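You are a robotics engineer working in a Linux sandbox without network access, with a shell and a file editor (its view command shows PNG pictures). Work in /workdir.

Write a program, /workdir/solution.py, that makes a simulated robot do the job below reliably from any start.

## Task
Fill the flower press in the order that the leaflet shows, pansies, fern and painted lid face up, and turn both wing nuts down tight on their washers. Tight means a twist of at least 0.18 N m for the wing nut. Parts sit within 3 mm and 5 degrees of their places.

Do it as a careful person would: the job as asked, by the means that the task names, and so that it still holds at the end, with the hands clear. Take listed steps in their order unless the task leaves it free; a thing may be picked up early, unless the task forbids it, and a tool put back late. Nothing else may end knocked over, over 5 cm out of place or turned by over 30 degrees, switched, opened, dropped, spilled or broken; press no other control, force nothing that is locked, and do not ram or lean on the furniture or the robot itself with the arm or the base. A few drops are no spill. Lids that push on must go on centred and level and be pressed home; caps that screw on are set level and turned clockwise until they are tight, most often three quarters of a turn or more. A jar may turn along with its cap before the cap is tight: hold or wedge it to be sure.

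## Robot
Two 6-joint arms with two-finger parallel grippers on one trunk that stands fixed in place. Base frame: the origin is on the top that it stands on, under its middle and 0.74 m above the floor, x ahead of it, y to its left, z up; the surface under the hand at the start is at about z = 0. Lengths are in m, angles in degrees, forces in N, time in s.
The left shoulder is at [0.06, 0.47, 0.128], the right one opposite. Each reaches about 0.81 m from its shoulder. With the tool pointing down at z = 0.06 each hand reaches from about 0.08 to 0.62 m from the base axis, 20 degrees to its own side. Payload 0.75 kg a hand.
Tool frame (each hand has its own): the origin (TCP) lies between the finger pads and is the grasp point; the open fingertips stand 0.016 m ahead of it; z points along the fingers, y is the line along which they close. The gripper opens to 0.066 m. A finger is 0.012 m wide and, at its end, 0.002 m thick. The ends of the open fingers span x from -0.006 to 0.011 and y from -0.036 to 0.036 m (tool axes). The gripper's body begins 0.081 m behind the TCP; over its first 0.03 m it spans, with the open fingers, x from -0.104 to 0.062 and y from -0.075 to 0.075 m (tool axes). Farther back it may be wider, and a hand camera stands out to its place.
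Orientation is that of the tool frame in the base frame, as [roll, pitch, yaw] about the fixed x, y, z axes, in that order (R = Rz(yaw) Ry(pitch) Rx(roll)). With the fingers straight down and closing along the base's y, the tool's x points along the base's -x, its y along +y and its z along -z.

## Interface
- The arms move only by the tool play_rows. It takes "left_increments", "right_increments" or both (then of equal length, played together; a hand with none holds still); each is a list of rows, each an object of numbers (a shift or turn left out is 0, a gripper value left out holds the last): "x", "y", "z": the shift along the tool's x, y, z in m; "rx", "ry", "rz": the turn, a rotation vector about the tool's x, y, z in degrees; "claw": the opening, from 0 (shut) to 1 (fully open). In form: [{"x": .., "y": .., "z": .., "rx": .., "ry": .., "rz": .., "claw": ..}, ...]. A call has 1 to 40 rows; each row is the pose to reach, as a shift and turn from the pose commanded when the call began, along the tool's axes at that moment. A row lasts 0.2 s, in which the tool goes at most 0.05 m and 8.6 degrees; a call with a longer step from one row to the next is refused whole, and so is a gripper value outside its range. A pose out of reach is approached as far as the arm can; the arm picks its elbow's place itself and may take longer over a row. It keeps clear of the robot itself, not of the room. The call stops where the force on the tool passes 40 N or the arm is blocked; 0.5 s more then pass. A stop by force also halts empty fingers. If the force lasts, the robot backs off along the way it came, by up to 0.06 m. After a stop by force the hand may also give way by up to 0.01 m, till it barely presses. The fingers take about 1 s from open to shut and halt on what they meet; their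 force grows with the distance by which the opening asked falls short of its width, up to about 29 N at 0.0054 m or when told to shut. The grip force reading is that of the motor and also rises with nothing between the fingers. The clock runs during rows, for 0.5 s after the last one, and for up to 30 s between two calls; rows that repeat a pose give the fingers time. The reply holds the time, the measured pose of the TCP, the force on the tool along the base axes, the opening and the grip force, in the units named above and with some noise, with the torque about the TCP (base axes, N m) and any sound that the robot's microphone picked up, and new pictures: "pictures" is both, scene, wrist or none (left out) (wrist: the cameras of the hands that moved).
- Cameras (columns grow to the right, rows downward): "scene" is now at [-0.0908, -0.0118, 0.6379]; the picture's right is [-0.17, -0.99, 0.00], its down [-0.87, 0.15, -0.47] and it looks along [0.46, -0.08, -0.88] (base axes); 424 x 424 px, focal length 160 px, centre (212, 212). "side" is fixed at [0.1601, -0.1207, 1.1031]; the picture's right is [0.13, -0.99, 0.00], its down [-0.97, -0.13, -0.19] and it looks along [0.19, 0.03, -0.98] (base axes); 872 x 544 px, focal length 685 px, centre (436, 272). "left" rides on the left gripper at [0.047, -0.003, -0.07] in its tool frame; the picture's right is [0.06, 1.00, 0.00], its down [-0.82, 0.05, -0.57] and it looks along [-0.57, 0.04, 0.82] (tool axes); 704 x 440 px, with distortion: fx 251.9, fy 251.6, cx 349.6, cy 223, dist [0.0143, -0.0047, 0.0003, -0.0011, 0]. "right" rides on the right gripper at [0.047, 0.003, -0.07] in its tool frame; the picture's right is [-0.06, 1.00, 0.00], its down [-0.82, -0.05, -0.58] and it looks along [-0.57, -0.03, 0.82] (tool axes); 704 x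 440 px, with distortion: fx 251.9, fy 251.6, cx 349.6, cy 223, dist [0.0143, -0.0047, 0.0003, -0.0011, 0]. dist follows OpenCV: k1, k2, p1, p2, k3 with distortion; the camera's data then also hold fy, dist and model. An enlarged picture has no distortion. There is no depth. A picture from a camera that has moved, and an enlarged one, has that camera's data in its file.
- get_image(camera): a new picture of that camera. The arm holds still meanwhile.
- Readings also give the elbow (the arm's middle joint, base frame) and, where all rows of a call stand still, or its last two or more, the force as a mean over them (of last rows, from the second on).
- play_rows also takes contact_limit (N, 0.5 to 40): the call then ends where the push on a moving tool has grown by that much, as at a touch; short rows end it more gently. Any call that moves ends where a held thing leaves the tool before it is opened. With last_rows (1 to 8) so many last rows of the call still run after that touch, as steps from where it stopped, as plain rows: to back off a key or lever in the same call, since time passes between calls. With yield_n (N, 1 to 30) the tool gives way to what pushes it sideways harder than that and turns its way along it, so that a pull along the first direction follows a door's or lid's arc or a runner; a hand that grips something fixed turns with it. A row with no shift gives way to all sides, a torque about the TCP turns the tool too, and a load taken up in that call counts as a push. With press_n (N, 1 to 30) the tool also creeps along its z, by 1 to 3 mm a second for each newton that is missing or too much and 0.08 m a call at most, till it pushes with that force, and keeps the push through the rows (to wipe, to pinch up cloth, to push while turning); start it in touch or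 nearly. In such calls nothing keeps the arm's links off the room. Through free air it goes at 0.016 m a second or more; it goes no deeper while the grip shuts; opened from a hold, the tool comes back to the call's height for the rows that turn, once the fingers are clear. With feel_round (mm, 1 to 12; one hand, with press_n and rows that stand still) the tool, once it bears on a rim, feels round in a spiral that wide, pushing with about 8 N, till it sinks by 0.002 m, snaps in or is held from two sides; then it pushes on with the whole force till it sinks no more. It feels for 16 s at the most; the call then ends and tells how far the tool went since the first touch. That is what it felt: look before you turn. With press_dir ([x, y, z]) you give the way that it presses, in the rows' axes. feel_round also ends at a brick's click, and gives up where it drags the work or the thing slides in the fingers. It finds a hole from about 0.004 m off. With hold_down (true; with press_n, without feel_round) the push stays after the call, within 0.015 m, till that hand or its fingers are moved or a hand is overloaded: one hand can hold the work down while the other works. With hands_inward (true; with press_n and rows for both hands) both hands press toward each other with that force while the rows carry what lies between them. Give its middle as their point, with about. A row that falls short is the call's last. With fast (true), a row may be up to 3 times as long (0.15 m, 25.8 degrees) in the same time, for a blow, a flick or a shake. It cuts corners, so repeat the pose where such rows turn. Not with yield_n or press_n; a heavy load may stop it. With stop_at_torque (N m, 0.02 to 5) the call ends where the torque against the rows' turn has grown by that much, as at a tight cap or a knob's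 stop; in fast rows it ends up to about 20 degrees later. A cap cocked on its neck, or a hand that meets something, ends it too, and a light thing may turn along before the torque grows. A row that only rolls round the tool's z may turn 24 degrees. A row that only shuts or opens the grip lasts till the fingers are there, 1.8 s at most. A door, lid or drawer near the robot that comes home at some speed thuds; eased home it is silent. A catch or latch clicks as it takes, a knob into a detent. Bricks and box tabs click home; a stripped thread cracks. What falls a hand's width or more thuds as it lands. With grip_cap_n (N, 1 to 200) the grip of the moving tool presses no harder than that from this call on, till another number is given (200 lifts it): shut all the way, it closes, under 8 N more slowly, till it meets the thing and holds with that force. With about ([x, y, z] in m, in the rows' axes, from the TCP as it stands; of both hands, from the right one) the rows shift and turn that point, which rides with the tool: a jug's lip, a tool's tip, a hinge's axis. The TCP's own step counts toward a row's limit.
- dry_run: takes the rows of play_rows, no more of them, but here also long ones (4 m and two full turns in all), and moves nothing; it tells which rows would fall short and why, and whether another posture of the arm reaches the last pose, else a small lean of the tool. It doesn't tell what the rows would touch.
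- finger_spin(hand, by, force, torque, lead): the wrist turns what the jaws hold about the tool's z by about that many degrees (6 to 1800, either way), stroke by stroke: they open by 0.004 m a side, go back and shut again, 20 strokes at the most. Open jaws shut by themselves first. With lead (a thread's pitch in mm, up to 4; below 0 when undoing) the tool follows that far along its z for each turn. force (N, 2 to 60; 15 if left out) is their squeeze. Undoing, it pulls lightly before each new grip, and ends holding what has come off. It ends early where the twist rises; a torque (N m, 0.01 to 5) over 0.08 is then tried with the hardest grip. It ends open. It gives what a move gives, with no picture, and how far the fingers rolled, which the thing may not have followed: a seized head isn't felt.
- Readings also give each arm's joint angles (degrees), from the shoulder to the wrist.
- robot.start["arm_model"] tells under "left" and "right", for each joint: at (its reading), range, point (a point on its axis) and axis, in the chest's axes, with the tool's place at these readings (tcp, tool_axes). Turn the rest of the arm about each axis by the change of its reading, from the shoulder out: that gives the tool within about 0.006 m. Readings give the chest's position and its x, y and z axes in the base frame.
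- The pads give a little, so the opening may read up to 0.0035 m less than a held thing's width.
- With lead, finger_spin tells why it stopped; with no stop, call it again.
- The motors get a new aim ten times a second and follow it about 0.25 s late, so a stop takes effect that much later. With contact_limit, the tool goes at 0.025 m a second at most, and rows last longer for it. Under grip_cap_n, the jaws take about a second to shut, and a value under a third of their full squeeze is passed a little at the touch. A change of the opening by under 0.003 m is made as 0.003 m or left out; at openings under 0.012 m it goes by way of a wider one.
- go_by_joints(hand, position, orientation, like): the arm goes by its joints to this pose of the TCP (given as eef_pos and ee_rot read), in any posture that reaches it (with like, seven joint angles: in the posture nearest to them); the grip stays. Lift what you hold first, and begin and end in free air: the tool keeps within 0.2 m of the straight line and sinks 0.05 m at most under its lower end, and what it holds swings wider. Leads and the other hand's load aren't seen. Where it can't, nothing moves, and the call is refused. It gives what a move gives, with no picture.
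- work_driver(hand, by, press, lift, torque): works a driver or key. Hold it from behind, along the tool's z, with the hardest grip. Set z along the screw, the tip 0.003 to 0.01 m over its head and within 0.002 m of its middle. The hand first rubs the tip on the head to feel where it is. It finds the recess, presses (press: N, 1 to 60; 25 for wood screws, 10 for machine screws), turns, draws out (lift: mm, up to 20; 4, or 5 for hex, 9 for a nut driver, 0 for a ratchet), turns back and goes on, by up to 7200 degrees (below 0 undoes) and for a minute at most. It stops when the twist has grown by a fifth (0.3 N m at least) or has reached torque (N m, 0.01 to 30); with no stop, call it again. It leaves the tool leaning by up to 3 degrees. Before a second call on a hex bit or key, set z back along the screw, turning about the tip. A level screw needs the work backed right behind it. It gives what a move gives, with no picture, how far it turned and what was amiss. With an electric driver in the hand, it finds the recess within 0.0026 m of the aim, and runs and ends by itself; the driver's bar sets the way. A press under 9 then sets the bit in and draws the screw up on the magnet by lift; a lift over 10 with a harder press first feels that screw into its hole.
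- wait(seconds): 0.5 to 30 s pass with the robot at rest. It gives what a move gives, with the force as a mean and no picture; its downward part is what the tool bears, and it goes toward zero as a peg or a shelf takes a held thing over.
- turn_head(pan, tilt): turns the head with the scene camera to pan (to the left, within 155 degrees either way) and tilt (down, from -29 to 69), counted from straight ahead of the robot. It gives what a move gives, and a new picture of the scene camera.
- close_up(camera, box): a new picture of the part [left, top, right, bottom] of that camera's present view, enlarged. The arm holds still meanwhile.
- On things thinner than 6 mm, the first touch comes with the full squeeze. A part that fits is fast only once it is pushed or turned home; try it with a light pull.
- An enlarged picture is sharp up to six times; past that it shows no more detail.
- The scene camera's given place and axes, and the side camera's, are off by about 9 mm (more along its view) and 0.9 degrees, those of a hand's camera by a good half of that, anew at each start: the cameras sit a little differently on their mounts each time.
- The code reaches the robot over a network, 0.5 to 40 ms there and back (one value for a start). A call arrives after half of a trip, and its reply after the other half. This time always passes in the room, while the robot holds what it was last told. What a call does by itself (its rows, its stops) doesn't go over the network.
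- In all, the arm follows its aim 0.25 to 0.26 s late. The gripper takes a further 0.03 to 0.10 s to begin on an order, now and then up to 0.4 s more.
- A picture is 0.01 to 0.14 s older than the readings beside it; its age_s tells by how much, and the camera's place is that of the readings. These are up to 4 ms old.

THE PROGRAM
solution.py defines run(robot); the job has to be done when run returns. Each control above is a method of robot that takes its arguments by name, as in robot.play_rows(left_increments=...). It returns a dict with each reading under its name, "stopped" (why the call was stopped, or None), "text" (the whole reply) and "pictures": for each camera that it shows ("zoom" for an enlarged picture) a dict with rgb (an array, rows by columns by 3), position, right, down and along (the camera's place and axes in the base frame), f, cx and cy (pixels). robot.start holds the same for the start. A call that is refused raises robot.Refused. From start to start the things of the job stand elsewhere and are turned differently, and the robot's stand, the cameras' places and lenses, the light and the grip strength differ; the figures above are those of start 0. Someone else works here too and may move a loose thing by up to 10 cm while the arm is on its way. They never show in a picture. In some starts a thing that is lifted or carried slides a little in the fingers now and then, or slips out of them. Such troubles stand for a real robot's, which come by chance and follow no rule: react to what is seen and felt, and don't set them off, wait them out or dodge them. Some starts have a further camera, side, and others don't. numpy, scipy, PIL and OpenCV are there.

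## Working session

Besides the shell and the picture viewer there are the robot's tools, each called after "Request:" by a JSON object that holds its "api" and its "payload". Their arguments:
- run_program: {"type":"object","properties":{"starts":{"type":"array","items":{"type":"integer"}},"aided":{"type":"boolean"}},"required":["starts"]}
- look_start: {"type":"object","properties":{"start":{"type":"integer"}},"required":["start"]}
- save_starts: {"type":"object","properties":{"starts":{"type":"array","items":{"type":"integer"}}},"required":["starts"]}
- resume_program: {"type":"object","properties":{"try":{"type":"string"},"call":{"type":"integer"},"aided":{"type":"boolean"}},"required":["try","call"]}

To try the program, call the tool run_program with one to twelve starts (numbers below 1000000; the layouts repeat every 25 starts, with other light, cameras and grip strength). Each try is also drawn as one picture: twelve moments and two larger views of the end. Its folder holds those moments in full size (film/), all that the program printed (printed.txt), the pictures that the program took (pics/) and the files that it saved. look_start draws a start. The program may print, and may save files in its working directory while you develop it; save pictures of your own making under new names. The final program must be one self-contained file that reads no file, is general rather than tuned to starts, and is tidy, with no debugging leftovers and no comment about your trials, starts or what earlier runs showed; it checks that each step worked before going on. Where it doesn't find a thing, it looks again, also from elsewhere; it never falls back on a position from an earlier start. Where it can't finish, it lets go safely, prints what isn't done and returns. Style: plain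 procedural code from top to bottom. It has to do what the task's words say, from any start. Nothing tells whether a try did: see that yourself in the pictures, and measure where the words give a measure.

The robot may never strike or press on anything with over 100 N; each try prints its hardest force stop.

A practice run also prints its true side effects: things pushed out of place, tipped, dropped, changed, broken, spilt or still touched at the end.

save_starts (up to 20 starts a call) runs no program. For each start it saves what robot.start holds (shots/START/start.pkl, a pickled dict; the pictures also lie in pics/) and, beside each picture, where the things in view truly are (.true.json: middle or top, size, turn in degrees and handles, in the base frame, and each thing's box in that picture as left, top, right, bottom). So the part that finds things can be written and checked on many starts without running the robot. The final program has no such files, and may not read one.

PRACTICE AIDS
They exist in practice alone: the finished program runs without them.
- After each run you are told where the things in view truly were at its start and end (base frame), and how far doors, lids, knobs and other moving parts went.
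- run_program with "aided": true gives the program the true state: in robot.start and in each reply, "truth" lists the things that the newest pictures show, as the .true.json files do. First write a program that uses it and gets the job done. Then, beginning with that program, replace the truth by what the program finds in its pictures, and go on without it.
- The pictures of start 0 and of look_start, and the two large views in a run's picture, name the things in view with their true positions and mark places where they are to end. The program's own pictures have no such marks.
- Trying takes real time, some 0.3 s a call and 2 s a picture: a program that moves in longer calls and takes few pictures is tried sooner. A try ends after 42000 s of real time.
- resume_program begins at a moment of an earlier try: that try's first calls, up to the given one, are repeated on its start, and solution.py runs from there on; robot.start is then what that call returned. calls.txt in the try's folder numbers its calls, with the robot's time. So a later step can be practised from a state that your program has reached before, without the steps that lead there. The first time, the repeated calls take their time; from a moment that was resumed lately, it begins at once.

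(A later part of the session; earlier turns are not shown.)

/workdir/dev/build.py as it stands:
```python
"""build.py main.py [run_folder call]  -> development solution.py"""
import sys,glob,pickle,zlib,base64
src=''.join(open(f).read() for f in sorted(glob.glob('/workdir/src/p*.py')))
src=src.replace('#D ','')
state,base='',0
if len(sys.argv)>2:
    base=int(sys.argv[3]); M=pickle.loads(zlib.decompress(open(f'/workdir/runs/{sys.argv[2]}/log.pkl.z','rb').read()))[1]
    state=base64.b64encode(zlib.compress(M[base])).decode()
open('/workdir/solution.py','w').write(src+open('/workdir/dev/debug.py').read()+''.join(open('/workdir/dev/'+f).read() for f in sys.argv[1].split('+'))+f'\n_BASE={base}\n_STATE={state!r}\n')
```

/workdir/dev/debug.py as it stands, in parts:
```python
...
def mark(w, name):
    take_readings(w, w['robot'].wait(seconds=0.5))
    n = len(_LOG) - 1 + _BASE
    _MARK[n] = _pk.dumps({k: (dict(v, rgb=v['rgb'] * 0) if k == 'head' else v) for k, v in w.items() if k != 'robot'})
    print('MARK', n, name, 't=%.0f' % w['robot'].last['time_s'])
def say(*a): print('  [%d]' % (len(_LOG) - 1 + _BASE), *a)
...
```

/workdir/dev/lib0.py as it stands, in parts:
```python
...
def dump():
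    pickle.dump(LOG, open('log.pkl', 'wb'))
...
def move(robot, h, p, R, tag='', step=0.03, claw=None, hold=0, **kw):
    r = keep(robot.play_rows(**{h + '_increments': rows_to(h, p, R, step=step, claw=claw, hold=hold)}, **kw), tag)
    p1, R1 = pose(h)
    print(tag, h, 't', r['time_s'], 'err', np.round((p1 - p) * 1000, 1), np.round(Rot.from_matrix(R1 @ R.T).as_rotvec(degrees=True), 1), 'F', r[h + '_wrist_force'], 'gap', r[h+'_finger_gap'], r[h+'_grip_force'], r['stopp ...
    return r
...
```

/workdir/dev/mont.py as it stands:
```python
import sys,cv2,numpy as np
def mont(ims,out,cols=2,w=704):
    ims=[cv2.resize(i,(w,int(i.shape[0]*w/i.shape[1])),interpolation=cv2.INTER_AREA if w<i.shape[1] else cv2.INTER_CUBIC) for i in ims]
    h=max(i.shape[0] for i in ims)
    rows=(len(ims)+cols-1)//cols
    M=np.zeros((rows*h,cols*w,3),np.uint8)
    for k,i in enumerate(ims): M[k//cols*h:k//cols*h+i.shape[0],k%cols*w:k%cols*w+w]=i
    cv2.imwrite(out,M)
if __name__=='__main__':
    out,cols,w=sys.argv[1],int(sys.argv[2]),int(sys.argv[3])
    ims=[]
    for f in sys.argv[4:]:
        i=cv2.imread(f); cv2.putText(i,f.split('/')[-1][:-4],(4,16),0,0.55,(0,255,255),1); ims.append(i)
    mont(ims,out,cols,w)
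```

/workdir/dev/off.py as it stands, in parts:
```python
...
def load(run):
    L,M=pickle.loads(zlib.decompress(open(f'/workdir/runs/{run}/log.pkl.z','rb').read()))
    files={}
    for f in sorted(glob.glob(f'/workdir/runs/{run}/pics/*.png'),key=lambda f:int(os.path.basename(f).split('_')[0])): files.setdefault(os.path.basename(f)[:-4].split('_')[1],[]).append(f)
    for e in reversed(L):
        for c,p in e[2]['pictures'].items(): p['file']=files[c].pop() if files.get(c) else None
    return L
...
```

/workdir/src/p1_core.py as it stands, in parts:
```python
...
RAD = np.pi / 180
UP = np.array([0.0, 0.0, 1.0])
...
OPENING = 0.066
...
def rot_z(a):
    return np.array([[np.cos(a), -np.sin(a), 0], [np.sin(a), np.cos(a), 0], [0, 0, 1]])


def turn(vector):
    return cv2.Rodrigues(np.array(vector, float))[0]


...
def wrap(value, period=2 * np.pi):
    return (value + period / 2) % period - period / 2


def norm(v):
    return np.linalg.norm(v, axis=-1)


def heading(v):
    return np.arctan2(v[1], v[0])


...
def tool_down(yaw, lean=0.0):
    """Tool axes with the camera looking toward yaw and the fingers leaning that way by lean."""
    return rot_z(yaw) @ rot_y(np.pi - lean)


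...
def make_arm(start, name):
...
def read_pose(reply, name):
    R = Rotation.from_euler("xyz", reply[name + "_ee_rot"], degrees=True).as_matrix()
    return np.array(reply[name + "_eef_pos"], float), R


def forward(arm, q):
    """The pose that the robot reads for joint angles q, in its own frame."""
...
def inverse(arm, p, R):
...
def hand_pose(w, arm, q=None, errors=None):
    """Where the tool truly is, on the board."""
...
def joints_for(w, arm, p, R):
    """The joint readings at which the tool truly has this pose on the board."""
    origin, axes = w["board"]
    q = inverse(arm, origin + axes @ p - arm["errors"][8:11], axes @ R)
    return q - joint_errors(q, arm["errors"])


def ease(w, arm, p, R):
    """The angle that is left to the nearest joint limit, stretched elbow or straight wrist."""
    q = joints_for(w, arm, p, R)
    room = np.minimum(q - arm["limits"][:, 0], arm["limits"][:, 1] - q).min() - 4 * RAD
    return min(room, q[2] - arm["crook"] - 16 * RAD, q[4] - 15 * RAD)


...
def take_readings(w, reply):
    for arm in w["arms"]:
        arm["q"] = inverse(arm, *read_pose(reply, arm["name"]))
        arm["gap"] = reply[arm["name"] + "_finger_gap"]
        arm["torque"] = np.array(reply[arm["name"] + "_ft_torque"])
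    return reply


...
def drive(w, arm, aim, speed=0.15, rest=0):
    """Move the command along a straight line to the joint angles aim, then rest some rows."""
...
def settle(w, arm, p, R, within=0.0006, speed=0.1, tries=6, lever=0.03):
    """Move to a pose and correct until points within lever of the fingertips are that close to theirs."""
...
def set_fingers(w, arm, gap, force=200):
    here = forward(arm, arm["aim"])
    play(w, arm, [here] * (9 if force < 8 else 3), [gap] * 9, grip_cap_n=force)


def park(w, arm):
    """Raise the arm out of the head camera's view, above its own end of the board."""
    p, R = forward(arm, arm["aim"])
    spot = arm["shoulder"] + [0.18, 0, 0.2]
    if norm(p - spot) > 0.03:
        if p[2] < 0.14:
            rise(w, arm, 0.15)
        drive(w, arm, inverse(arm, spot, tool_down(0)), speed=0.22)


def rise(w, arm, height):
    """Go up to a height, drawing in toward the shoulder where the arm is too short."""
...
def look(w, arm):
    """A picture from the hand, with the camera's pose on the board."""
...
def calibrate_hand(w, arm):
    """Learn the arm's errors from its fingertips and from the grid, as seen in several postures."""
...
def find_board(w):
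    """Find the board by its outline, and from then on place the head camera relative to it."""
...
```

View /workdir/start0/pics/000_side.png

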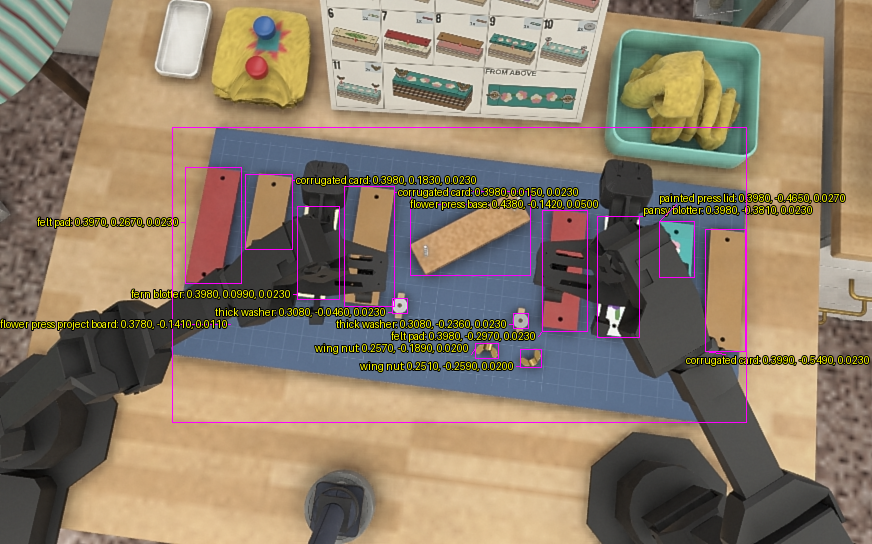

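```bash
cd /workdir; ls start0/pics shots/0/pics pics; python3 -c "
import json
d=json.load(open('shots/0/pics/000_side.true.json'))
for t in d['things']: print(t)
print({k:v for k,v in d.items() if k!='things'})
"; cat dev/summ.py; python3 dev/summ.py
```

```text
pics:
a1.png
a2.png
leaf.png

shots/0/pics:
000_left.json
000_left.png
000_left.true.json
000_right.json
000_right.png
000_right.true.json
000_scene.json
000_scene.png
000_scene.true.json
000_side.json
000_side.png
000_side.true.json

start0/pics:
000_left.json
000_left.png
000_right.json
000_right.png
000_scene.json
000_scene.png
000_side.json
000_side.png
{'name': 'flower press base', 'centre': [0.438, -0.142, 0.05], 'size': [0.19, 0.054, 0.074], 'yaw': 125.0, 'tilt': 0, 'foot_top_z': [0.013, 0.087], 'box': [410, 191, 530, 275]}
{'name': 'corrugated card', 'centre': [0.398, 0.015, 0.023], 'size': [0.19, 0.054, 0.004], 'yaw': -180.0, 'tilt': 0, 'foot_top_z': [0.021, 0.025], 'box': [344, 186, 394, 306]}
{'name': 'pansy blotter', 'centre': [0.398, -0.381, 0.023], 'size': [0.19, 0.054, 0.004], 'yaw': -180.0, 'tilt': 0, 'foot_top_z': [0.021, 0.025], 'box': [597, 216, 639, 337]}
{'name': 'felt pad', 'centre': [0.398, -0.297, 0.023], 'size': [0.19, 0.054, 0.004], 'yaw': -180.0, 'tilt': 0, 'foot_top_z': [0.021, 0.025], 'box': [542, 210, 587, 331]}
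{'name': 'corrugated card', 'centre': [0.398, 0.183, 0.023], 'size': [0.19, 0.054, 0.004], 'yaw': -180.0, 'tilt': 0, 'foot_top_z': [0.021, 0.025], 'box': [245, 174, 292, 249]}
{'name': 'fern blotter', 'centre': [0.398, 0.099, 0.023], 'size': [0.19, 0.054, 0.004], 'yaw': -180.0, 'tilt': 0, 'foot_top_z': [0.021, 0.025], 'box': [297, 206, 339, 299]}
{'name': 'felt pad', 'centre': [0.397, 0.267, 0.023], 'size': [0.19, 0.054, 0.004], 'yaw': -180.0, 'tilt': 0, 'foot_top_z': [0.021, 0.025], 'box': [185, 167, 241, 283]}
{'name': 'corrugated card', 'centre': [0.399, -0.549, 0.023], 'size': [0.19, 0.054, 0.004], 'yaw': -180.0, 'tilt': 0, 'foot_top_z': [0.021, 0.025], 'box': [705, 229, 745, 351]}
{'name': 'painted press lid', 'centre': [0.398, -0.465, 0.027], 'size': [0.19, 0.054, 0.012], 'yaw': -180.0, 'tilt': 0, 'foot_top_z': [0.021, 0.033], 'box': [659, 221, 694, 277]}
{'name': 'thick washer', 'centre': [0.308, -0.046, 0.023], 'size': [0.024, 0.024, 0.003], 'yaw': 90.0, 'tilt': 0, 'foot_top_z': [0.021, 0.024], 'box': [392, 298, 407, 313]}
{'name': 'thick washer', 'centre': [0.308, -0.236, 0.023], 'size': [0.024, 0.024, 0.003], 'yaw': 90.0, 'tilt': 0, 'foot_top_z': [0.021, 0.024], 'box': [513, 313, 528, 328]}
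{'name': 'wing nut', 'centre': [0.257, -0.189, 0.02], 'size': [0.036, 0.014, 0.02], 'yaw': -97.0, 'tilt': 90, 'foot_top_z': [0.013, 0.027], 'box': [475, 343, 498, 358]}
{'name': 'wing nut', 'centre': [0.251, -0.259, 0.02], 'size': [0.036, 0.014, 0.02], 'yaw': 125.0, 'tilt': 90, 'foot_top_z': [0.013, 0.027], 'box': [520, 349, 541, 367]}
{'name': 'flower press project board', 'centre': [0.378, -0.141, 0.011], 'size': [0.88, 0.38, 0.021], 'yaw': -90.0, 'tilt': 0, 'foot_top_z': [0.0, 0.021], 'box': [172, 127, 746, 422]}
{'time_s': 0.0}
import pickle,json,glob,numpy as np
names=set()
for s in range(25):
    st=pickle.load(open(f'shots/{s}/start.pkl','rb'))
    things={}
    for f in sorted(glob.glob(f'shots/{s}/pics/*.true.json')):
        for t in json.load(open(f))['things']:
            things[(t['name'],tuple(t.get('centre',t.get('top',[0,0,0]))))]=t
            names.add(t['name'])
    T=list(things.values())
    g=lambda n:[t for t in T if n in t['name']]
    b=g('project board')[0]
    order=''.join({'corr':'C','felt':'F','fern':'N','pans':'P','pain':'L'}[t['name'][:4]] for t in sorted([t for t in T if t['name'][:4] in('corr','felt','fern','pans','pain')],key=lambda t:-t['centre'][1]))
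    f=lambda t:f"{t['centre'][:2]} y{t['yaw']:.0f}"+(f" t{t['tilt']}" if t['tilt'] else '')
    print(s,'side' in st['pictures'],order,'board',f(b),'base',f(g('press base')[0]),'nuts',[f(t) for t in g('wing nut')],'leaf',[f(t) for t in g('leaflet')], st['arm_model']['left']['point'][0])
print(names)
print(g('leaflet'))
0 True FCNCFPLC board [0.378, -0.141] y-90 base [0.438, -0.142] y125 nuts ['[0.257, -0.189] y-97 t90', '[0.251, -0.259] y125 t90'] leaf [] [0.06, 0.47, -0.048]
1 True FCNCFPLC board [0.375, -0.09] y-90 base [0.471, -0.064] y-35 nuts ['[0.235, -0.296] y-39 t90', '[0.246, -0.011] y86 t90'] leaf [] [0.06, 0.47, -0.048]
2 True FCNCFPLC board [0.357, -0.095] y-90 base [0.449, -0.039] y-166 nuts ['[0.265, -0.087] y-151 t90', '[0.224, -0.244] y71 t90'] leaf ['[0.69, -0.091] y-95'] [0.06, 0.47, -0.048]
3 True FCNCFPLC board [0.377, -0.091] y-90 base [0.456, -0.03] y15 nuts ['[0.253, 0.196] y13 t90', '[0.215, 0.007] y-131 t90'] leaf ['[0.727, -0.108] y-90'] [0.06, 0.47, -0.048]
4 True FCNCFPLC board [0.355, -0.116] y-89 base [0.435, -0.114] y-56 nuts ['[0.195, -0.116] y2 t90', '[0.206, 0.017] y20 t90'] leaf ['[0.675, -0.099] y-92'] [0.06, 0.47, -0.048]
5 True FCNCFPLC board [0.366, -0.095] y-91 base [0.469, -0.065] y-28 nuts ['[0.216, -0.03] y40 t90', '[0.199, -0.18] y-83 t90'] leaf ['[0.696, -0.084] y-87'] [0.06, 0.47, -0.048]
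6 True FCNCFPLC board [0.355, -0.115] y-89 base [0.467, -0.101] y118 nuts ['[0.215, -0.039] y12 t90', '[0.189, -0.221] y170 t90'] leaf ['[0.713, -0.096] y-82'] [0.06, 0.47, -0.048]
7 True FCNCFPLC board [0.377, -0.141] y-90 base [0.439, -0.106] y139 nuts ['[0.218, -0.146] y-76 t90', '[0.244, 0.002] y86 t90'] leaf ['[0.692, -0.096] y-92'] [0.06, 0.47, -0.048]
8 True FCNCFPLC board [0.362, -0.015] y-89 base [0.469, -0.051] y-172 nuts ['[0.256, -0.034] y167 t90', '[0.222, -0.259] y-5 t90'] leaf ['[0.725, 0.007] y-86'] [0.06, 0.47, -0.048]
9 True FCNCFPLC board [0.372, -0.039] y-89 base [0.378, -0.039] y-161 nuts ['[0.224, -0.111] y38 t90', '[0.259, -0.371] y-57 t90'] leaf ['[0.716, 0.0] y-97'] [0.06, 0.47, -0.048]
10 True FCNCFPLC board [0.368, -0.111] y-90 base [0.451, -0.06] y-18 nuts ['[0.236, -0.198] y26 t90', '[0.249, 0.017] y-61 t90'] leaf ['[0.72, -0.108] y-83'] [0.06, 0.47, -0.048]
11 True FCNCFPLC board [0.375, -0.136] y-89 base [0.479, -0.112] y170 nuts ['[0.225, -0.173] y123 t90', '[0.219, -0.024] y102 t90'] leaf ['[0.709, -0.102] y-92'] [0.06, 0.47, -0.048]
12 True FCNCFPLC board [0.368, -0.104] y-90 base [0.452, -0.107] y161 nuts ['[0.215, -0.29] y85 t90', '[0.241, -0.01] y-85 t90'] leaf ['[0.716, -0.11] y-88'] [0.06, 0.47, -0.048]
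13 True FCNCFPLC board [0.336, -0.111] y-87 base [0.413, -0.117] y-73 nuts ['[0.211, -0.183] y24 t90', '[0.194, -0.243] y-39 t90'] leaf ['[0.714, -0.092] y-97'] [0.06, 0.47, -0.048]
14 True FCNCFPLC board [0.377, -0.1] y-89 base [0.407, -0.1] y91 nuts ['[0.24, -0.238] y-81 t90', '[0.278, -0.3] y-121 t90'] leaf ['[0.716, -0.111] y-93'] [0.06, 0.47, -0.048]
15 True FCNCFPLC board [0.38, -0.092] y-90 base [0.443, -0.094] y69 nuts ['[0.231, 0.077] y-77 t90', '[0.314, -0.032] y-18 t90'] leaf ['[0.702, -0.101] y-88'] [0.06, 0.47, -0.048]
16 True FCNCFPLC board [0.359, -0.148] y-88 base [0.438, -0.091] y-20 nuts ['[0.255, -0.269] y-121 t90', '[0.24, -0.002] y167 t90'] leaf ['[0.718, -0.095] y-82'] [0.06, 0.47, -0.048]
17 True FCNCFPLC board [0.352, -0.105] y-88 base [0.352, -0.083] y3 nuts ['[0.199, -0.09] y87 t90', '[0.21, 0.159] y160 t90'] leaf ['[0.703, -0.102] y-92'] [0.06, 0.47, -0.048]
18 True FCNCFPLC board [0.381, -0.146] y-90 base [0.462, -0.159] y105 nuts ['[0.285, -0.191] y51 t90', '[0.254, -0.114] y-29 t90'] leaf [] [0.06, 0.47, -0.048]
19 True FCNCFPLC board [0.355, -0.026] y-89 base [0.449, -0.043] y-175 nuts ['[0.227, -0.058] y153 t90', '[0.221, -0.246] y29 t90'] leaf ['[0.729, -0.007] y-87'] [0.06, 0.47, -0.048]
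20 True FCNCFPLC board [0.378, -0.13] y-90 base [0.446, -0.181] y-171 nuts ['[0.257, 0.122] y-137 t90', '[0.215, -0.235] y-2 t90'] leaf [] [0.06, 0.47, -0.048]
21 True FCNCFPLC board [0.367, -0.147] y-88 base [0.362, -0.132] y-163 nuts ['[0.227, -0.277] y-109 t90', '[0.237, -0.007] y128 t90'] leaf ['[0.715, -0.116] y-88'] [0.06, 0.47, -0.048]
22 True FCNCFPLC board [0.363, -0.112] y-90 base [0.442, -0.12] y-140 nuts ['[0.201, -0.186] y130 t90', '[0.234, -0.023] y-43 t90'] leaf [] [0.06, 0.47, -0.048]
23 True FCNCFPLC board [0.35, -0.044] y-87 base [0.439, -0.068] y-15 nuts ['[0.25, 0.007] y2 t90', '[0.236, -0.203] y16 t90'] leaf ['[0.699, 0.009] y-87'] [0.06, 0.47, -0.048]
24 True FCNCFPLC board [0.376, -0.094] y-91 base [0.481, -0.083] y24 nuts ['[0.26, -0.047] y-68 t90', '[0.249, -0.108] y105 t90'] leaf ['[0.738, -0.111] y-90'] [0.06, 0.47, -0.048]
{'flower press base', 'felt pad', 'fern blotter', 'flower press project board', 'corrugated card', 'wing nut', 'flower press leaflet', 'thick washer', 'painted press lid', 'shallow basket', 'red cloth weight', 'pansy blotter', 'yellow baby t-shirt', 'folded baby t-shirt'}
[{'name': 'flower press leaflet', 'centre': [0.738, -0.111, 0.133], 'size': [0.42, 0.193, 0.265], 'yaw': -90.0, 'tilt': 0, 'foot_top_z': [0.0, 0.265], 'box': [479, 0, 792, 248]}]
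```

```bash
cd /workdir; cat >> dev/debug.py <<'EOF'
def true_board(w):
    if 'tb' not in w:
        T = w['robot'].start['truth']
        ys = {'felt': (0.408, -0.156), 'corr': (0.324, 0.156, -0.408), 'fern': (0.24,), 'pans': (-0.24,), 'pain': (-0.324,)}
        b = [t for t in T if 'project board' in t['name']][0]
        A, B = [], []
        for t in T:
            if t['name'][:4] in ys and 'centre' in t:
                y = min(ys[t['name'][:4]], key=lambda y: abs(y - t['centre'][1] + b['centre'][1]))
                A.append(y); B.append(t['centre'][:2])
        c = np.polyfit(A, np.array(B), 1)
        R = rot_z(np.arctan2(-c[0, 0], c[0, 1]))
        w['tb'] = (np.r_[c[1], 0] - 0.02 * R[:, 0], R)
    return w['tb']
def tru(w, name, fresh=None):
    if fresh: w['robot'].get_image(camera=fresh)
    o, R = true_board(w)
    return [(R.T @ (np.array(t['centre']) - o), wrap(t['yaw'] * RAD - heading(R[:, 0])), t['tilt']) for t in w['robot'].truth if name in t['name'] and 'centre' in t]
def trs(w, name, fresh=None, near=None):
    T = tru(w, name, fresh)
    if near is not None: T = sorted(T, key=lambda t: norm(t[0][:2] - near[:2]))[:1]
    return ' '.join('%s y%.0f t%s' % (p * 1000, y / RAD, t) for p, y, t in T)
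def hs(w, a):
    p, R = hand_pose(w, a); r = w['robot'].last; n = a['name']
    return '%s p%s yaw%.1f z%s gap%.1f gf%.1f F%s T%s' % (n[0], p * 1000, heading(-R[:, 0]) / RAD, R[:2, 2] / RAD, r[n + '_finger_gap'] * 1000, r[n + '_grip_force'], np.array(r[n + '_wrist_force']), r[n + '_ft_torque'])
EOF
cat > dev/e4.py <<'EOF'
def best_yaw(w, a, p, yaw, period=np.pi):
    return max((yaw + k * period for k in range(int(round(2 * np.pi / period)))), key=lambda y: ease(w, a, p, tool_down(y)) - 0.05 * abs(joints_for(w, a, p, tool_down(y))[5]))
def main(w, resumed):
    L, Rr = w['arms']
    if not resumed:
        true_board(w)
        for a in w['arms']: park(w, a)
        find_board(w)
        for a in w['arms']:
            calibrate_hand(w, a); park(w, a)
        mark(w, 'calibrated')
    a = Rr
    (b, yaw, _), = tru(w, 'press base', 'side')
    goal = np.array([-0.145, -w['board'][0][1], 0.033])
    opts = [(y, g) for y in (yaw, yaw + np.pi) for g in (np.pi / 2, -np.pi / 2)]
    y, g = max(opts, key=lambda o: min(ease(w, a, np.r_[b[:2], 0.033], tool_down(o[0])), ease(w, a, goal, tool_down(o[1]))) - 0.03 * abs(wrap(o[0] - o[1])))
    say('base', b * 1000, y / RAD, g / RAD)
    move(w, a, np.r_[b[:2], 0.12], tool_down(y))
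    settle(w, a, np.r_[b[:2], 0.07], tool_down(y), within=0.0015)
    look(w, a); say(hs(w, a))
    settle(w, a, np.r_[b[:2], 0.033], tool_down(y), within=0.0015, speed=0.05); say(hs(w, a))
    set_fingers(w, a, 0); say(hs(w, a))
    move(w, a, np.r_[b[:2], 0.07], tool_down(y), speed=0.05, rest=3); look(w, a); say(hs(w, a), trs(w, 'press base'))
    move(w, a, goal + [0, 0, 0.037], tool_down(g), speed=0.1, rest=3); look(w, a); say(hs(w, a), trs(w, 'press base'))
    settle(w, a, goal + [0, 0, 0.005], tool_down(g), within=0.0015, speed=0.05); say(hs(w, a))
    move(w, a, goal - [0, 0, 0.002], tool_down(g), speed=0.03, rest=3, free=False); say(hs(w, a))
    set_fingers(w, a, OPENING); rise(w, a, 0.13); look(w, a); say(hs(w, a), trs(w, 'press base'))
    mark(w, 'base moved')
    c = np.array([0.02 - 0.035, -0.408, 0.034])
    move(w, a, c + [0, 0, 0.09], tool_down(0))
    settle(w, a, c + [0, 0, 0.035], tool_down(0), within=0.0015); look(w, a)
    settle(w, a, c, tool_down(0), within=0.001, speed=0.05); say(hs(w, a))
    set_fingers(w, a, 0, 4); say(hs(w, a))
    move(w, a, c + [0, 0, 0.09], tool_down(0), speed=0.08, rest=3); look(w, a); say(hs(w, a), trs(w, 'corr', near=c))
    (b, yaw, _), = tru(w, 'press base', 'side')
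    R = tool_down(np.pi / 2 + wrap(yaw - np.pi / 2, np.pi))
    p = np.r_[b[:2], 0.034 + 0.087 - 0.021 + 0.005] + 0.035 * R[:, 0]
    move(w, a, p + [0, 0, 0.015], R, speed=0.12)
    settle(w, a, p, R, lever=0.1); look(w, a); say(hs(w, a), trs(w, 'corr', near=b), trs(w, 'press base'))
    mark(w, 'card above')
    for z in (0.095, 0.08, 0.06, 0.042):
        move(w, a, np.r_[p[:2], z], R, speed=0.03, rest=3, free=False); look(w, a); say(hs(w, a), trs(w, 'corr', near=b), trs(w, 'press base'))
    set_fingers(w, a, OPENING); rise(w, a, 0.13); look(w, a); say(hs(w, a), trs(w, 'corr', near=b), trs(w, 'press base'))
    park(w, a)
EOF
python3 dev/build.py e4.py
```

```text
(no output)
```

Request:
{"api": "run_program", "payload": {"starts": [0], "aided": true}}

```text
start 0: the program ran to its end; ended at 179 s after 92 calls; force stops 0; side effects: press base is still touched; press card3 is still touched; picture: runs/007_start0/film.png
truly, at the start (base frame, m): flower press base middle [0.438, -0.142, 0.05], turned 125.0 degrees; corrugated card middle [0.398, 0.015, 0.023], turned -180.0 degrees; pansy blotter middle [0.398, -0.381, 0.023], turned -180.0 degrees; felt pad middle [0.398, -0.297, 0.023], turned -180.0 degrees; corrugated card middle [0.398, 0.183, 0.023], turned -180.0 degrees; fern blotter middle [0.398, 0.099, 0.023], turned -180.0 degrees; felt pad middle [0.397, 0.267, 0.023], turned -180.0 degrees; corrugated card middle [0.399, -0.549, 0.023], turned -180.0 degrees; painted press lid middle [0.398, -0.465, 0.027], turned -180.0 degrees; thick washer middle [0.308, -0.046, 0.023], turned 90.0 degrees; thick washer middle [0.308, -0.236, 0.023], turned 90.0 degrees; wing nut middle [0.257, -0.189, 0.02], turned -97.0 degrees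; wing nut middle [0.251, -0.259, 0.02], turned 125.0 degrees; flower press project board middle [0.378, -0.141, 0.011], turned -90.0 degrees
truly, at the end (base frame, m): flower press base middle [0.235, -0.003, 0.05], turned 91.0 degrees; corrugated card middle [0.398, 0.015, 0.023], turned -180.0 degrees; pansy blotter middle [0.398, -0.381, 0.023], turned -180.0 degrees; felt pad middle [0.398, -0.297, 0.023], turned -180.0 degrees; corrugated card middle [0.398, 0.183, 0.023], turned -180.0 degrees; fern blotter middle [0.398, 0.099, 0.023], turned -180.0 degrees; felt pad middle [0.397, 0.267, 0.023], turned -180.0 degrees; corrugated card middle [0.235, -0.007, 0.062], turned -90.0 degrees; painted press lid middle [0.398, -0.465, 0.027], turned -180.0 degrees; thick washer middle [0.308, -0.046, 0.023], turned 90.0 degrees; thick washer middle [0.308, -0.236, 0.023], turned 90.0 degrees; wing nut middle [0.257, -0.187, 0.02], turned -97.0 degrees; wing nut middle [0.252, -0.261, 0.02], turned 125.0 degrees; flower press project board middle [0.378, -0.141, 0.011], turned -90.0 degrees; dress form middle [0.65, 0.62, 0.424], turned to -0.0 degrees (shut 0.0, open 360.0)
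truly, parts that move: dress form turns from 0 (shut) to 360 (open) degrees: -0 at the start, -0 to -0 on the way, -0 at the end
gf29.1 F[ 2.6  5.  -5.2] T[-0.26, 0.02, 0.02]
  [54] r p[-143.7  136.2   31.9] yaw89.6 z[-0.   0.3] gap53.3 gf29.2 F[0.8 2.5 4.7] T[-0.5, 0.06, 0.08]
  [58] r p[-146.2  136.8  130.9] yaw89.5 z[-0.3  0.4] gap65.9 gf0.0 F[ 0.5  1.4 -5.4] T[0.2, -0.15, -0.02] [-143.8  137.2   50. ] y90 t0
MARK 59 base moved t=125
  [69] r p[ -14.4 -408.    32.9] yaw0.9 z[ 0.5 -0.2] gap65.9 gf0.0 F[-1.5  0.1  2.9] T[0.0, 0.13, -0.02]
  [70] r p[ -14.2 -408.    32.2] yaw0.9 z[ 0.6 -0.2] gap53.6 gf3.4 F[ 2.5 -1.   4.9] T[0.03, 0.2, 0.0]
  [73] r p[ -15.2 -404.8  128.2] yaw-1.2 z[1.2 1.2] gap53.6 gf3.1 F[ 0.5  0.4 -5.3] T[-0.13, -0.21, 0.01] [  18.5 -406.   120. ] y178 t2
  [81] r p[-144.1  102.1  104.1] yaw90.1 z[-0.  -0.1] gap53.6 gf2.6 F[ 3.5  9.3 -1.4] T[-0.01, -0.04, 0.0] [-143.8  137.2   95. ] y-90 t1 [-143.8  137.2   50. ] y90 t0
MARK 82 card above t=167
  [85] r p[-143.2  103.1   95.4] yaw88.9 z[-0.   0.1] gap53.6 gf3.3 F[0.5 0.1 5.1] T[-0.17, 0.12, 0.0] [-142.8  138.2   87. ] y-92 t1 [-143.8  137.2   50. ] y90 t0
  [88] r p[-141.3  102.5   80.9] yaw90.4 z[ 1.  -0.3] gap53.6 gf3.0 F[0.7 1.4 3.9] T[-0.18, 0.15, -0.06] [-140.8  137.2   77. ] y-90 t8 [-142.8  137.2   50. ] y90 t0
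  [91] r p[-143.1  102.6   61.1] yaw90.1 z[0.4 0.3] gap53.6 gf3.1 F[0.6 1.3 3.7] T[-0.23, -0.01, 0.1] [-143.8  135.2   66. ] y-90 t16 [-142.8  137.2   50. ] y91 t0
  [92] STOPPED stopped in row 6 (right hand): the held thing left the tool; the commanded pose is now the measured one
Traceback (most recent call last):
  File "solution.py", line 580, in run
    main(w, bool(_STATE))
    ~~~~^^^^^^^^^^^^^^^^^
  File "solution.py", line 651, in main
    move(w, a, np.r_[p[:2], z], R, speed=0.03, rest=3, free=False); look(w, a); say(hs(w, a), trs(w, 'corr', near=b), trs(w, 'press base'))
    ~~~~^^^^^^^^^^^^^^^^^^^^^^^^^^^^^^^^^^^^^^^^^^^^^^^^^^^^^^^^^^
  File "solution.py", line 229, in move
    step_joints(w, arm, joints_for(w, arm, p, R), speed, rest, free)
    ~~~~~~~~~~~^^^^^^^^^^^^^^^^^^^^^^^^^^^^^^^^^^^^^^^^^^^^^^^^^^^^^
  File "solution.py", line 220, in step_joints
    drive(w, arm, np.where(moving, goal + arm["lag"][way], arm["aim"]), speed, rest)
    ~~~~~^^^^^^^^^^^^^^^^^^^^^^^^^^^^^^^^^^^^^^^^^^^^^^^^^^^^^^^^^^^^^^^^^^^^^^^^^^^
  File "solution.py", line 212, in drive
    raise Setback(f"the {arm['name']} arm was stopped: {reply['stopped']}")
<run_path>.Setback: the right arm was stopped: stopped in row 6 (right hand): the held thing left the tool; the commanded pose is now the measured one
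```

```bash
cd /workdir; head -8 runs/007_start0/printed.txt; ls runs/007_start0/pics | tr '\n' ' '; cd runs/007_start0/pics; python3 /workdir/dev/mont.py /workdir/pics/a1.png 2 704 $(ls *_right.png | tail -8 | sed -n '1p;3p;4p;5p;7p;8p')
```

```text
MARK 29 calibrated t=74
  [30] base [60. -1. 50.] 124.93384760806077 90.0
  [39] r p[59.9 -0.8 68.7] yaw125.1 z[-0.3  0. ] gap65.9 gf0.0 F[ 0.4  1.8 -5.3] T[0.05, -0.13, -0.03]
  [40] r p[59.6 -2.2 33.3] yaw124.8 z[ 0.  -0.1] gap65.9 gf0.1 F[1.8 0.4 3.7] T[-0.13, 0.23, -0.01]
  [41] r p[59.2 -2.1 32.2] yaw124.8 z[ 0.1 -0.4] gap53.3 gf29.8 F[4.1 2.9 8.1] T[-0.21, 0.44, -0.01]
  [44] r p[61.1 -1.3 66.9] yaw124.9 z[-0.3 -0.2] gap53.3 gf29.2 F[ 0.5  0.8 -6.5] T[0.08, -0.23, -0.01] [61. -0. 85.] y125 t0
  [47] r p[-144.6  135.    84.6] yaw90.1 z[1.  1.2] gap53.3 gf28.5 F[ -4.1 -10.8  -2.4] T[0.13, -0.13, 0.08] [-145.8  135.2  103. ] y90 t2
  [53] r p[-145.2  135.1   34.9] yaw90.1 z[-0.  -0.3] gap53.3 gf29.1 F[ 2.6  5.  -5.2] T[-0.26, 0.02, 0.02]
000_left.json 000_left.png 000_right.json 000_right.png 000_scene.json 000_scene.png 000_side.json 000_side.png 004_scene.json 004_scene.png 005_zoom.json 005_zoom.png 007_left.json 007_left.png 010_left.json 010_left.png 012_left.json 012_left.png 015_left.json 015_left.png 019_left.json 019_left.png 023_right.json 023_right.png 026_right.json 026_right.png 028_right.json 028_right.png 031_right.json 031_right.png 035_right.json 035_right.png 038_side.json 038_side.png 050_right.json 050_right.png 056_right.json 056_right.png 060_right.json 060_right.png 074_right.json 074_right.png 082_right.json 082_right.png 092_right.json 092_right.png 093_side.json 093_side.png 101_right.json 101_right.png 106_right.json 106_right.png 109_right.json 109_right.png 113_right.json 113_right.png 
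```

View /workdir/pics/a1.png

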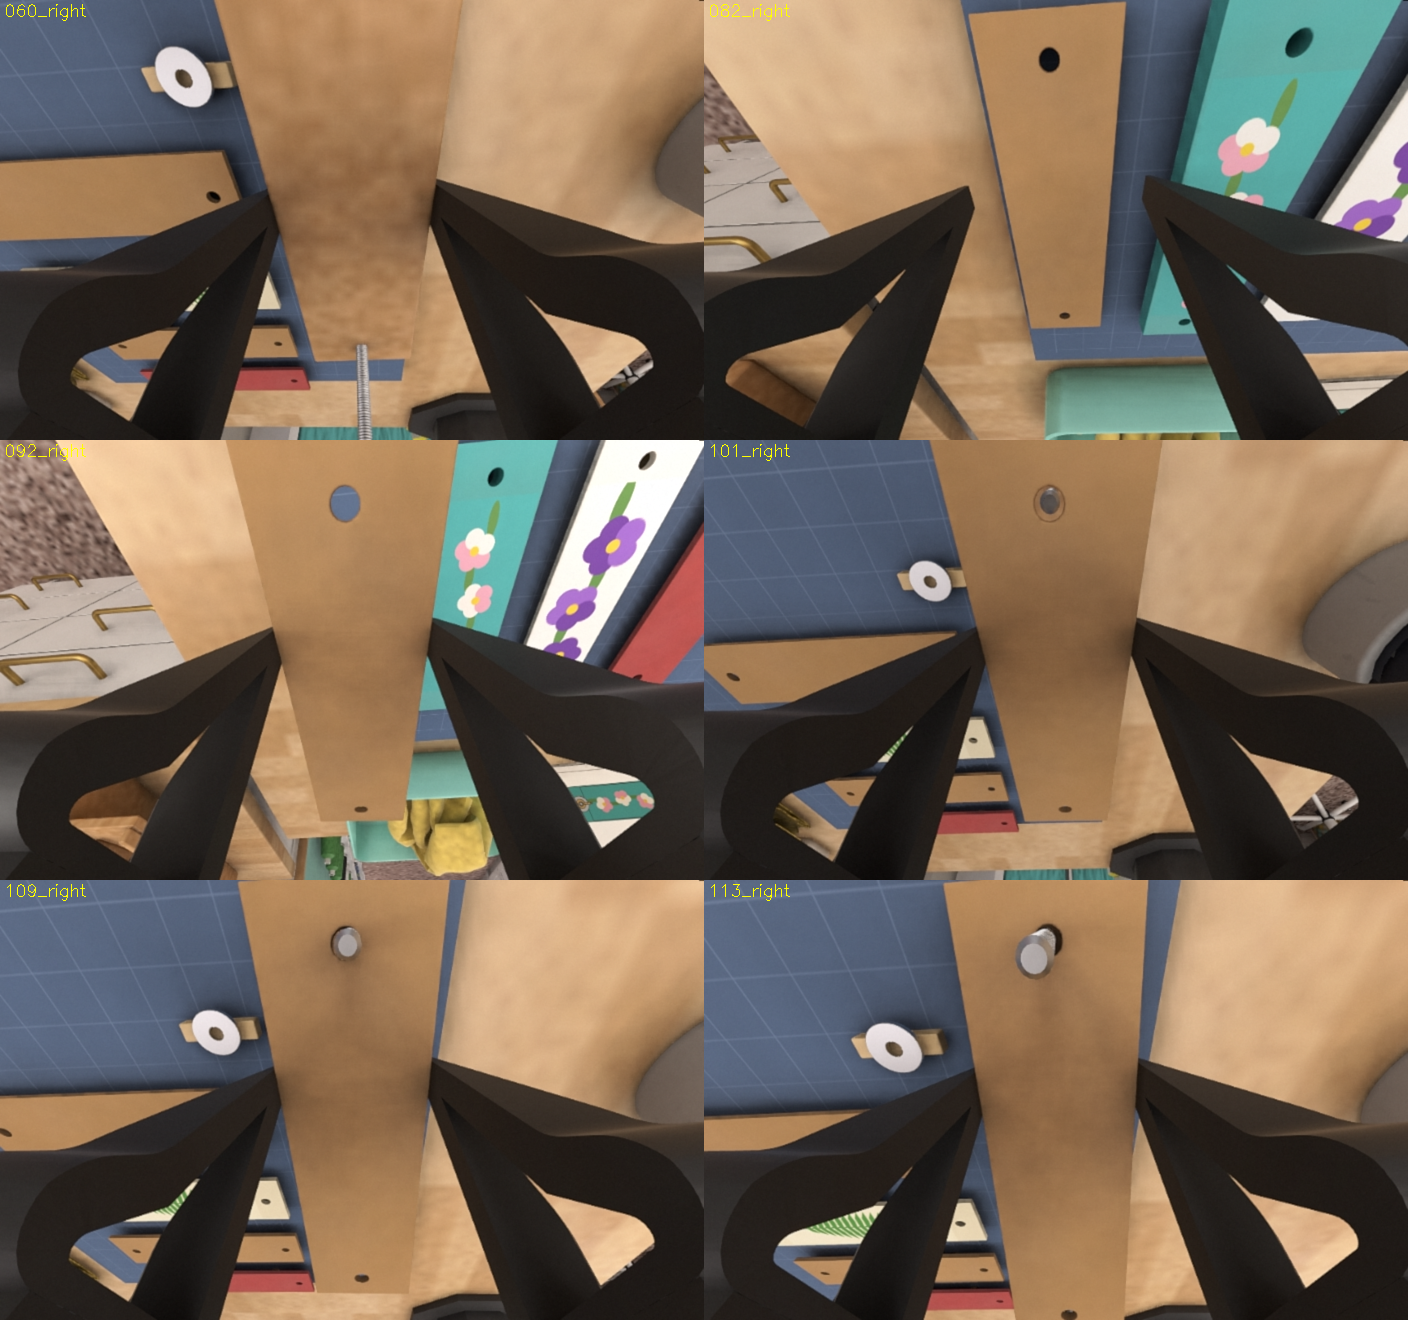

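```bash
cd /workdir; cat > dev/lagv.py <<'EOF'
exec(open('dev/off.py').read())
L=load(sys.argv[1]); name=sys.argv[2]; i0,i1=int(sys.argv[3]),int(sys.argv[4])
st=pickle.load(open('shots/0/start.pkl','rb'))
arm=make_arm(dict(L[0][2],pictures=st['pictures']) if 'arm_model' in L[0][2] else st,name); aim=arm['aim']; q0=arm['q']
np.set_printoptions(precision=2,suppress=True,linewidth=200,formatter={'float':lambda x:'%6.2f'%x})
for i,e in enumerate(L):
    if name+'_eef_pos' not in e[2]: continue
    q=inverse(arm,*read_pose(e[2],name))
    rows=e[1].get(name+'_increments')
    if rows:
        p0,R0=forward(arm,aim); r=rows[-1]
        aim=inverse(arm,p0+R0@[r['x'],r['y'],r['z']],R0@turn(np.array([r['rx'],r['ry'],r['rz']])*RAD))
        if e[2]['stopped']: aim=q
    if i0<=i<=i1 and (rows or e[0]=='wait'): print(i,e[0][:4],'%2d'%len(rows or []),'dq',(q-q0)/RAD,'lag',(aim-q)/RAD)
    q0=q
EOF
python3 dev/lagv.py 007_start0 right 30 92
```

```text
31 play 23 dq [ 41.91  60.48 -32.16   0.16 -28.78 -84.87] lag [  0.14   0.03   0.05   0.16  -0.31  -0.34]
32 play  8 dq [ -0.06   2.32   5.60   0.02  -7.92  -0.16] lag [ -0.15  -0.10   1.05   0.14  -0.62  -0.18]
33 play  4 dq [ -0.09   0.01   0.31  -0.03   0.69  -0.09] lag [ -0.06  -0.11   0.74   0.21  -0.01  -0.09]
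34 play  5 dq [  0.18  -0.07   0.25   0.04  -0.99   0.07] lag [  0.11  -1.24   1.03   0.22  -0.68   0.30]
35 play  5 dq [ -0.04  -0.01   0.06  -0.02  -0.25   0.37] lag [ -0.21  -1.59   1.18   0.26  -0.61  -0.06]
36 play  5 dq [ -0.05  -0.03   0.77   0.03  -0.44  -0.06] lag [ -0.19  -1.91   0.57   0.27  -0.20  -0.46]
37 play  5 dq [ -0.11  -0.23  -0.65   0.28   0.57  -0.67] lag [ -0.09  -2.01  -0.26   0.00  -0.07   0.04]
38 wait  0 dq [  0.03  -0.06   0.00  -0.01  -0.04   0.03] lag [ -0.12  -1.95  -0.27   0.01  -0.03   0.01]
40 play 13 dq [  0.02   2.01   3.61  -0.31  -5.80   0.44] lag [  0.19   0.37   0.47  -0.11  -0.30   0.18]
41 play  3 dq [  0.16   0.13   0.02  -0.31  -0.02   0.27] lag [  0.04   0.24   0.46   0.21  -0.28  -0.09]
42 play 12 dq [ -0.19  -1.70  -3.93   0.32   5.91  -0.45] lag [ -0.10  -2.56   0.13   0.14  -0.23  -0.05]
43 wait  0 dq [ -0.04  -0.06   0.01   0.10   0.05  -0.07] lag [ -0.06  -2.49   0.12   0.04  -0.27   0.02]
45 play 21 dq [ 29.00  -3.48   2.46  -0.67  -0.91  63.99] lag [  0.02  -0.13  -0.04   0.50  -0.24  -0.01]
46 wait  0 dq [  0.01   0.03  -0.07  -0.00   0.04   0.01] lag [  0.01  -0.16   0.04   0.50  -0.28  -0.02]
48 play 12 dq [ -0.14   4.52   2.13   0.00  -5.04   0.03] lag [ -0.14  -0.10   0.30   0.71  -0.08  -0.30]
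49 play  6 dq [ -0.09  -0.01  -0.04   0.46   0.33  -0.16] lag [ -0.06  -1.49   0.39   0.60  -0.27  -0.28]
50 play  5 dq [  0.05  -0.02  -0.01  -0.04   0.12  -0.03] lag [  0.11  -1.71   0.48   0.71  -0.41  -0.29]
51 play  5 dq [  0.11   0.02  -0.08  -0.00   0.06   0.01] lag [  0.02  -1.95   0.65   0.80  -0.63  -0.32]
52 play  5 dq [ -0.05  -0.07   0.47  -0.02  -0.62  -0.05] lag [ -0.17  -2.11   0.31   0.92  -0.19  -0.30]
53 play  5 dq [ -0.00  -0.04  -0.10   0.10   0.17  -0.04] lag [ -0.16  -2.26  -0.20   0.93  -0.08  -0.26]
54 play 10 dq [ -0.22   0.15   0.33   0.24  -1.05   0.18] lag [  0.05   0.15   0.43   0.73  -0.17  -0.05]
55 play  3 dq [  0.01   0.00   0.01  -0.10  -0.05   0.04] lag [  0.05   0.15   0.42   0.83  -0.11  -0.10]
56 play  9 dq [  0.21  -5.13 -10.63   0.32  15.91   0.28] lag [ -0.16  -2.16  -0.10   0.52  -0.31  -0.38]
57 wait  0 dq [ -0.04  -0.07  -0.01   0.04  -0.01  -0.04] lag [ -0.12  -2.09  -0.09   0.48  -0.30  -0.33]
59 wait  0 dq [  0.05  -0.11   0.08  -0.06  -0.11   0.05] lag [ -0.17  -1.98  -0.17   0.54  -0.19  -0.39]
60 play 27 dq [-84.87 -36.40  49.93   0.55 -15.03   4.55] lag [  0.15   0.53  -0.70  -0.66   0.01   0.56]
61 play  9 dq [  0.08   7.25   5.09   0.35 -10.74  -0.19] lag [  0.28   0.37   0.27  -1.01  -0.21   0.75]
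62 play  4 dq [  0.04   0.21   0.06  -0.40  -0.15  -0.04] lag [  0.23   0.17   0.21  -0.97  -0.13   0.76]
63 play  4 dq [  0.02   0.02   0.11  -0.45  -0.25   0.27] lag [  0.21   0.15   0.10  -0.87   0.02   0.73]
64 wait  0 dq [ -0.01  -0.00   0.07   0.00  -0.07  -0.01] lag [  0.22   0.15   0.04  -0.87   0.09   0.75]
66 play  9 dq [  0.19   4.05   2.84  -0.05  -6.50   0.12] lag [  0.18   0.42   0.05  -1.17  -0.03   1.06]
67 play  4 dq [  0.11   0.01   0.03  -0.50  -0.16   0.43] lag [  0.07   0.41   0.02  -0.88  -0.29   0.86]
68 play  4 dq [ -0.03   0.13  -0.02   0.09   0.02   0.32] lag [  0.10   0.28   0.04  -1.08  -0.52   0.75]
69 play  4 dq [ -0.01  -0.03   0.07  -0.01  -0.66  -1.11] lag [  0.12   0.31  -0.03  -1.10  -0.08   0.62]
70 play  9 dq [ -0.01   0.07   0.08   0.04  -0.25  -0.04] lag [  0.13   0.24  -0.11  -1.14   0.17   0.66]
71 play 13 dq [ -0.40 -10.06  -9.08   1.57  18.95   1.11] lag [  0.19  -1.13  -0.49  -0.63   0.02   0.47]
72 wait  0 dq [ -0.01   0.02  -0.08  -0.00   0.06  -0.01] lag [  0.19  -1.15  -0.41  -0.63  -0.05   0.47]
75 play 31 dq [ 83.36  29.03 -37.49  -3.07   9.51  -6.62] lag [  0.10   0.13  -0.17   0.48  -0.24  -0.47]
76 play  6 dq [  0.19   0.63   1.84   0.76  -2.70  -0.07] lag [ -0.23   0.19   0.35   0.77  -0.23  -0.40]
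77 play  4 dq [ -0.04   0.06   0.19   0.03   0.20  -0.05] lag [ -0.19   0.13   0.16   0.60  -0.05  -0.31]
78 play  6 dq [ -0.08  -0.02   0.00   0.68  -0.24  -0.16] lag [ -0.27  -1.74   0.16   0.62  -0.21  -0.69]
79 play  5 dq [ -0.10  -0.09   0.05   0.04  -0.04  -0.61] lag [ -0.26  -1.76   0.11   0.62  -0.17  -0.34]
80 wait  0 dq [ -0.02  -0.02  -0.01   0.00   0.03  -0.02] lag [ -0.25  -1.74   0.12   0.62  -0.20  -0.33]
82 wait  0 dq [  0.00  -0.01  -0.02  -0.00   0.03   0.00] lag [ -0.25  -1.73   0.14   0.62  -0.23  -0.33]
83 play 10 dq [ -0.09   0.60   0.74   0.08  -1.54   1.17] lag [ -0.18   0.10   0.65   0.55  -0.36  -0.40]
84 wait  0 dq [ -0.00  -0.00   0.06   0.00  -0.06  -0.01] lag [ -0.18   0.10   0.59   0.55  -0.30  -0.39]
86 play  7 dq [  0.23   0.84   1.49  -1.21  -2.39  -0.91] lag [  0.02   0.16   0.66   0.09  -0.39  -0.50]
87 wait  0 dq [  0.01   0.02   0.05  -0.00  -0.07   0.01] lag [  0.00   0.14   0.61   0.09  -0.32  -0.51]
89 play  8 dq [ -0.14   1.05   2.24   0.84  -3.60  -0.04] lag [ -0.29   0.46   0.21   0.91   0.07  -0.48]
90 wait  0 dq [ -0.01  -0.00   0.09   0.00  -0.09  -0.01] lag [ -0.28   0.46   0.12   0.91   0.15  -0.47]
92 play  8 dq [ -0.15   1.23   1.01   0.31  -2.12  -0.30] lag [  0.00   0.00   0.00   0.00   0.00   0.00]
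```

```bash
cd /workdir; python3 - <<'EOF'
s=open('src/p1_core.py').read()
s=s.replace('''def park(w, arm):''','''def fix_command(w, arm):
    """Rows count from the commanded pose, which is not read out: set it once to a known one."""
    p, R = forward(arm, arm["q"])
    q = arm["q"] / RAD
    like = [arm["side"] * -q[0], q[1], 0, q[2], q[3], q[4], q[5]]
    angles = Rotation.from_matrix(R).as_euler("xyz", degrees=True)
    take_readings(w, w["robot"].go_by_joints(hand=arm["name"], position=(p + 0.01 * UP).tolist(), orientation=angles.tolist(), like=arm["like"]))
    arm["aim"] = inverse(arm, p + 0.01 * UP, R)


def park(w, arm):''')
s=s.replace('''    q = arm["q"] / RAD
    like = [arm["side"] * -q[0], q[1], 0, q[2], q[3], q[4], q[5]]
''','').replace('like=arm["like"]','like=w["robot"].start[arm["name"] + "_joint angles"]')
open('src/p1_core.py','w').write(s)
s=open('dev/lagv.py').read()
s=s.replace("    if rows:\n","    if e[0]=='go_by_joints' and e[1]['hand']==name: aim=inverse(arm,np.array(e[1]['position']),Rotation.from_euler('xyz',e[1]['orientation'],degrees=True).as_matrix())\n    if rows:\n",1)
open('dev/lagv.py','w').write(s)
EOF
cat > dev/e5.py <<'EOF'
def main(w, resumed):
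    import pickle
    rng = np.random.default_rng(1); out = []
    for a in w['arms']:
        fix_command(w, a); say(w['robot'].last['text'][:300], (a['aim'] - a['q']) / RAD)
        park(w, a)
    for a in w['arms']:
        for p, yaw in (((0.36, 0.3, 0.13), 0), ((0.23, 0.0, 0.15), -90), ((0.23, -0.06, 0.15), -40), ((0.23, 0.25, 0.12), -150)):
            q = inverse(a, np.array(p) * [1, a['side'], 1], tool_down(yaw * a['side'] * RAD))
            drive(w, a, q, rest=4)
            for k in range(16):
                q0, a0 = a['q'], a['aim']
                step = rng.choice([-1, 1], 6) * rng.uniform(0.1, 1, 6) * np.array([0.7, 3, 1.5, 1, 1, 1]) * RAD - 0.3 * (a['aim'] - q)
                drive(w, a, a['aim'] + step, rest=3)
                out.append((a['name'], p, q0, a0, a['q'], a['aim']))
        park(w, a)
    pickle.dump(out, open('lags.pkl', 'wb'))
EOF
python3 dev/build.py e5.py
```

```text
(no output)
```

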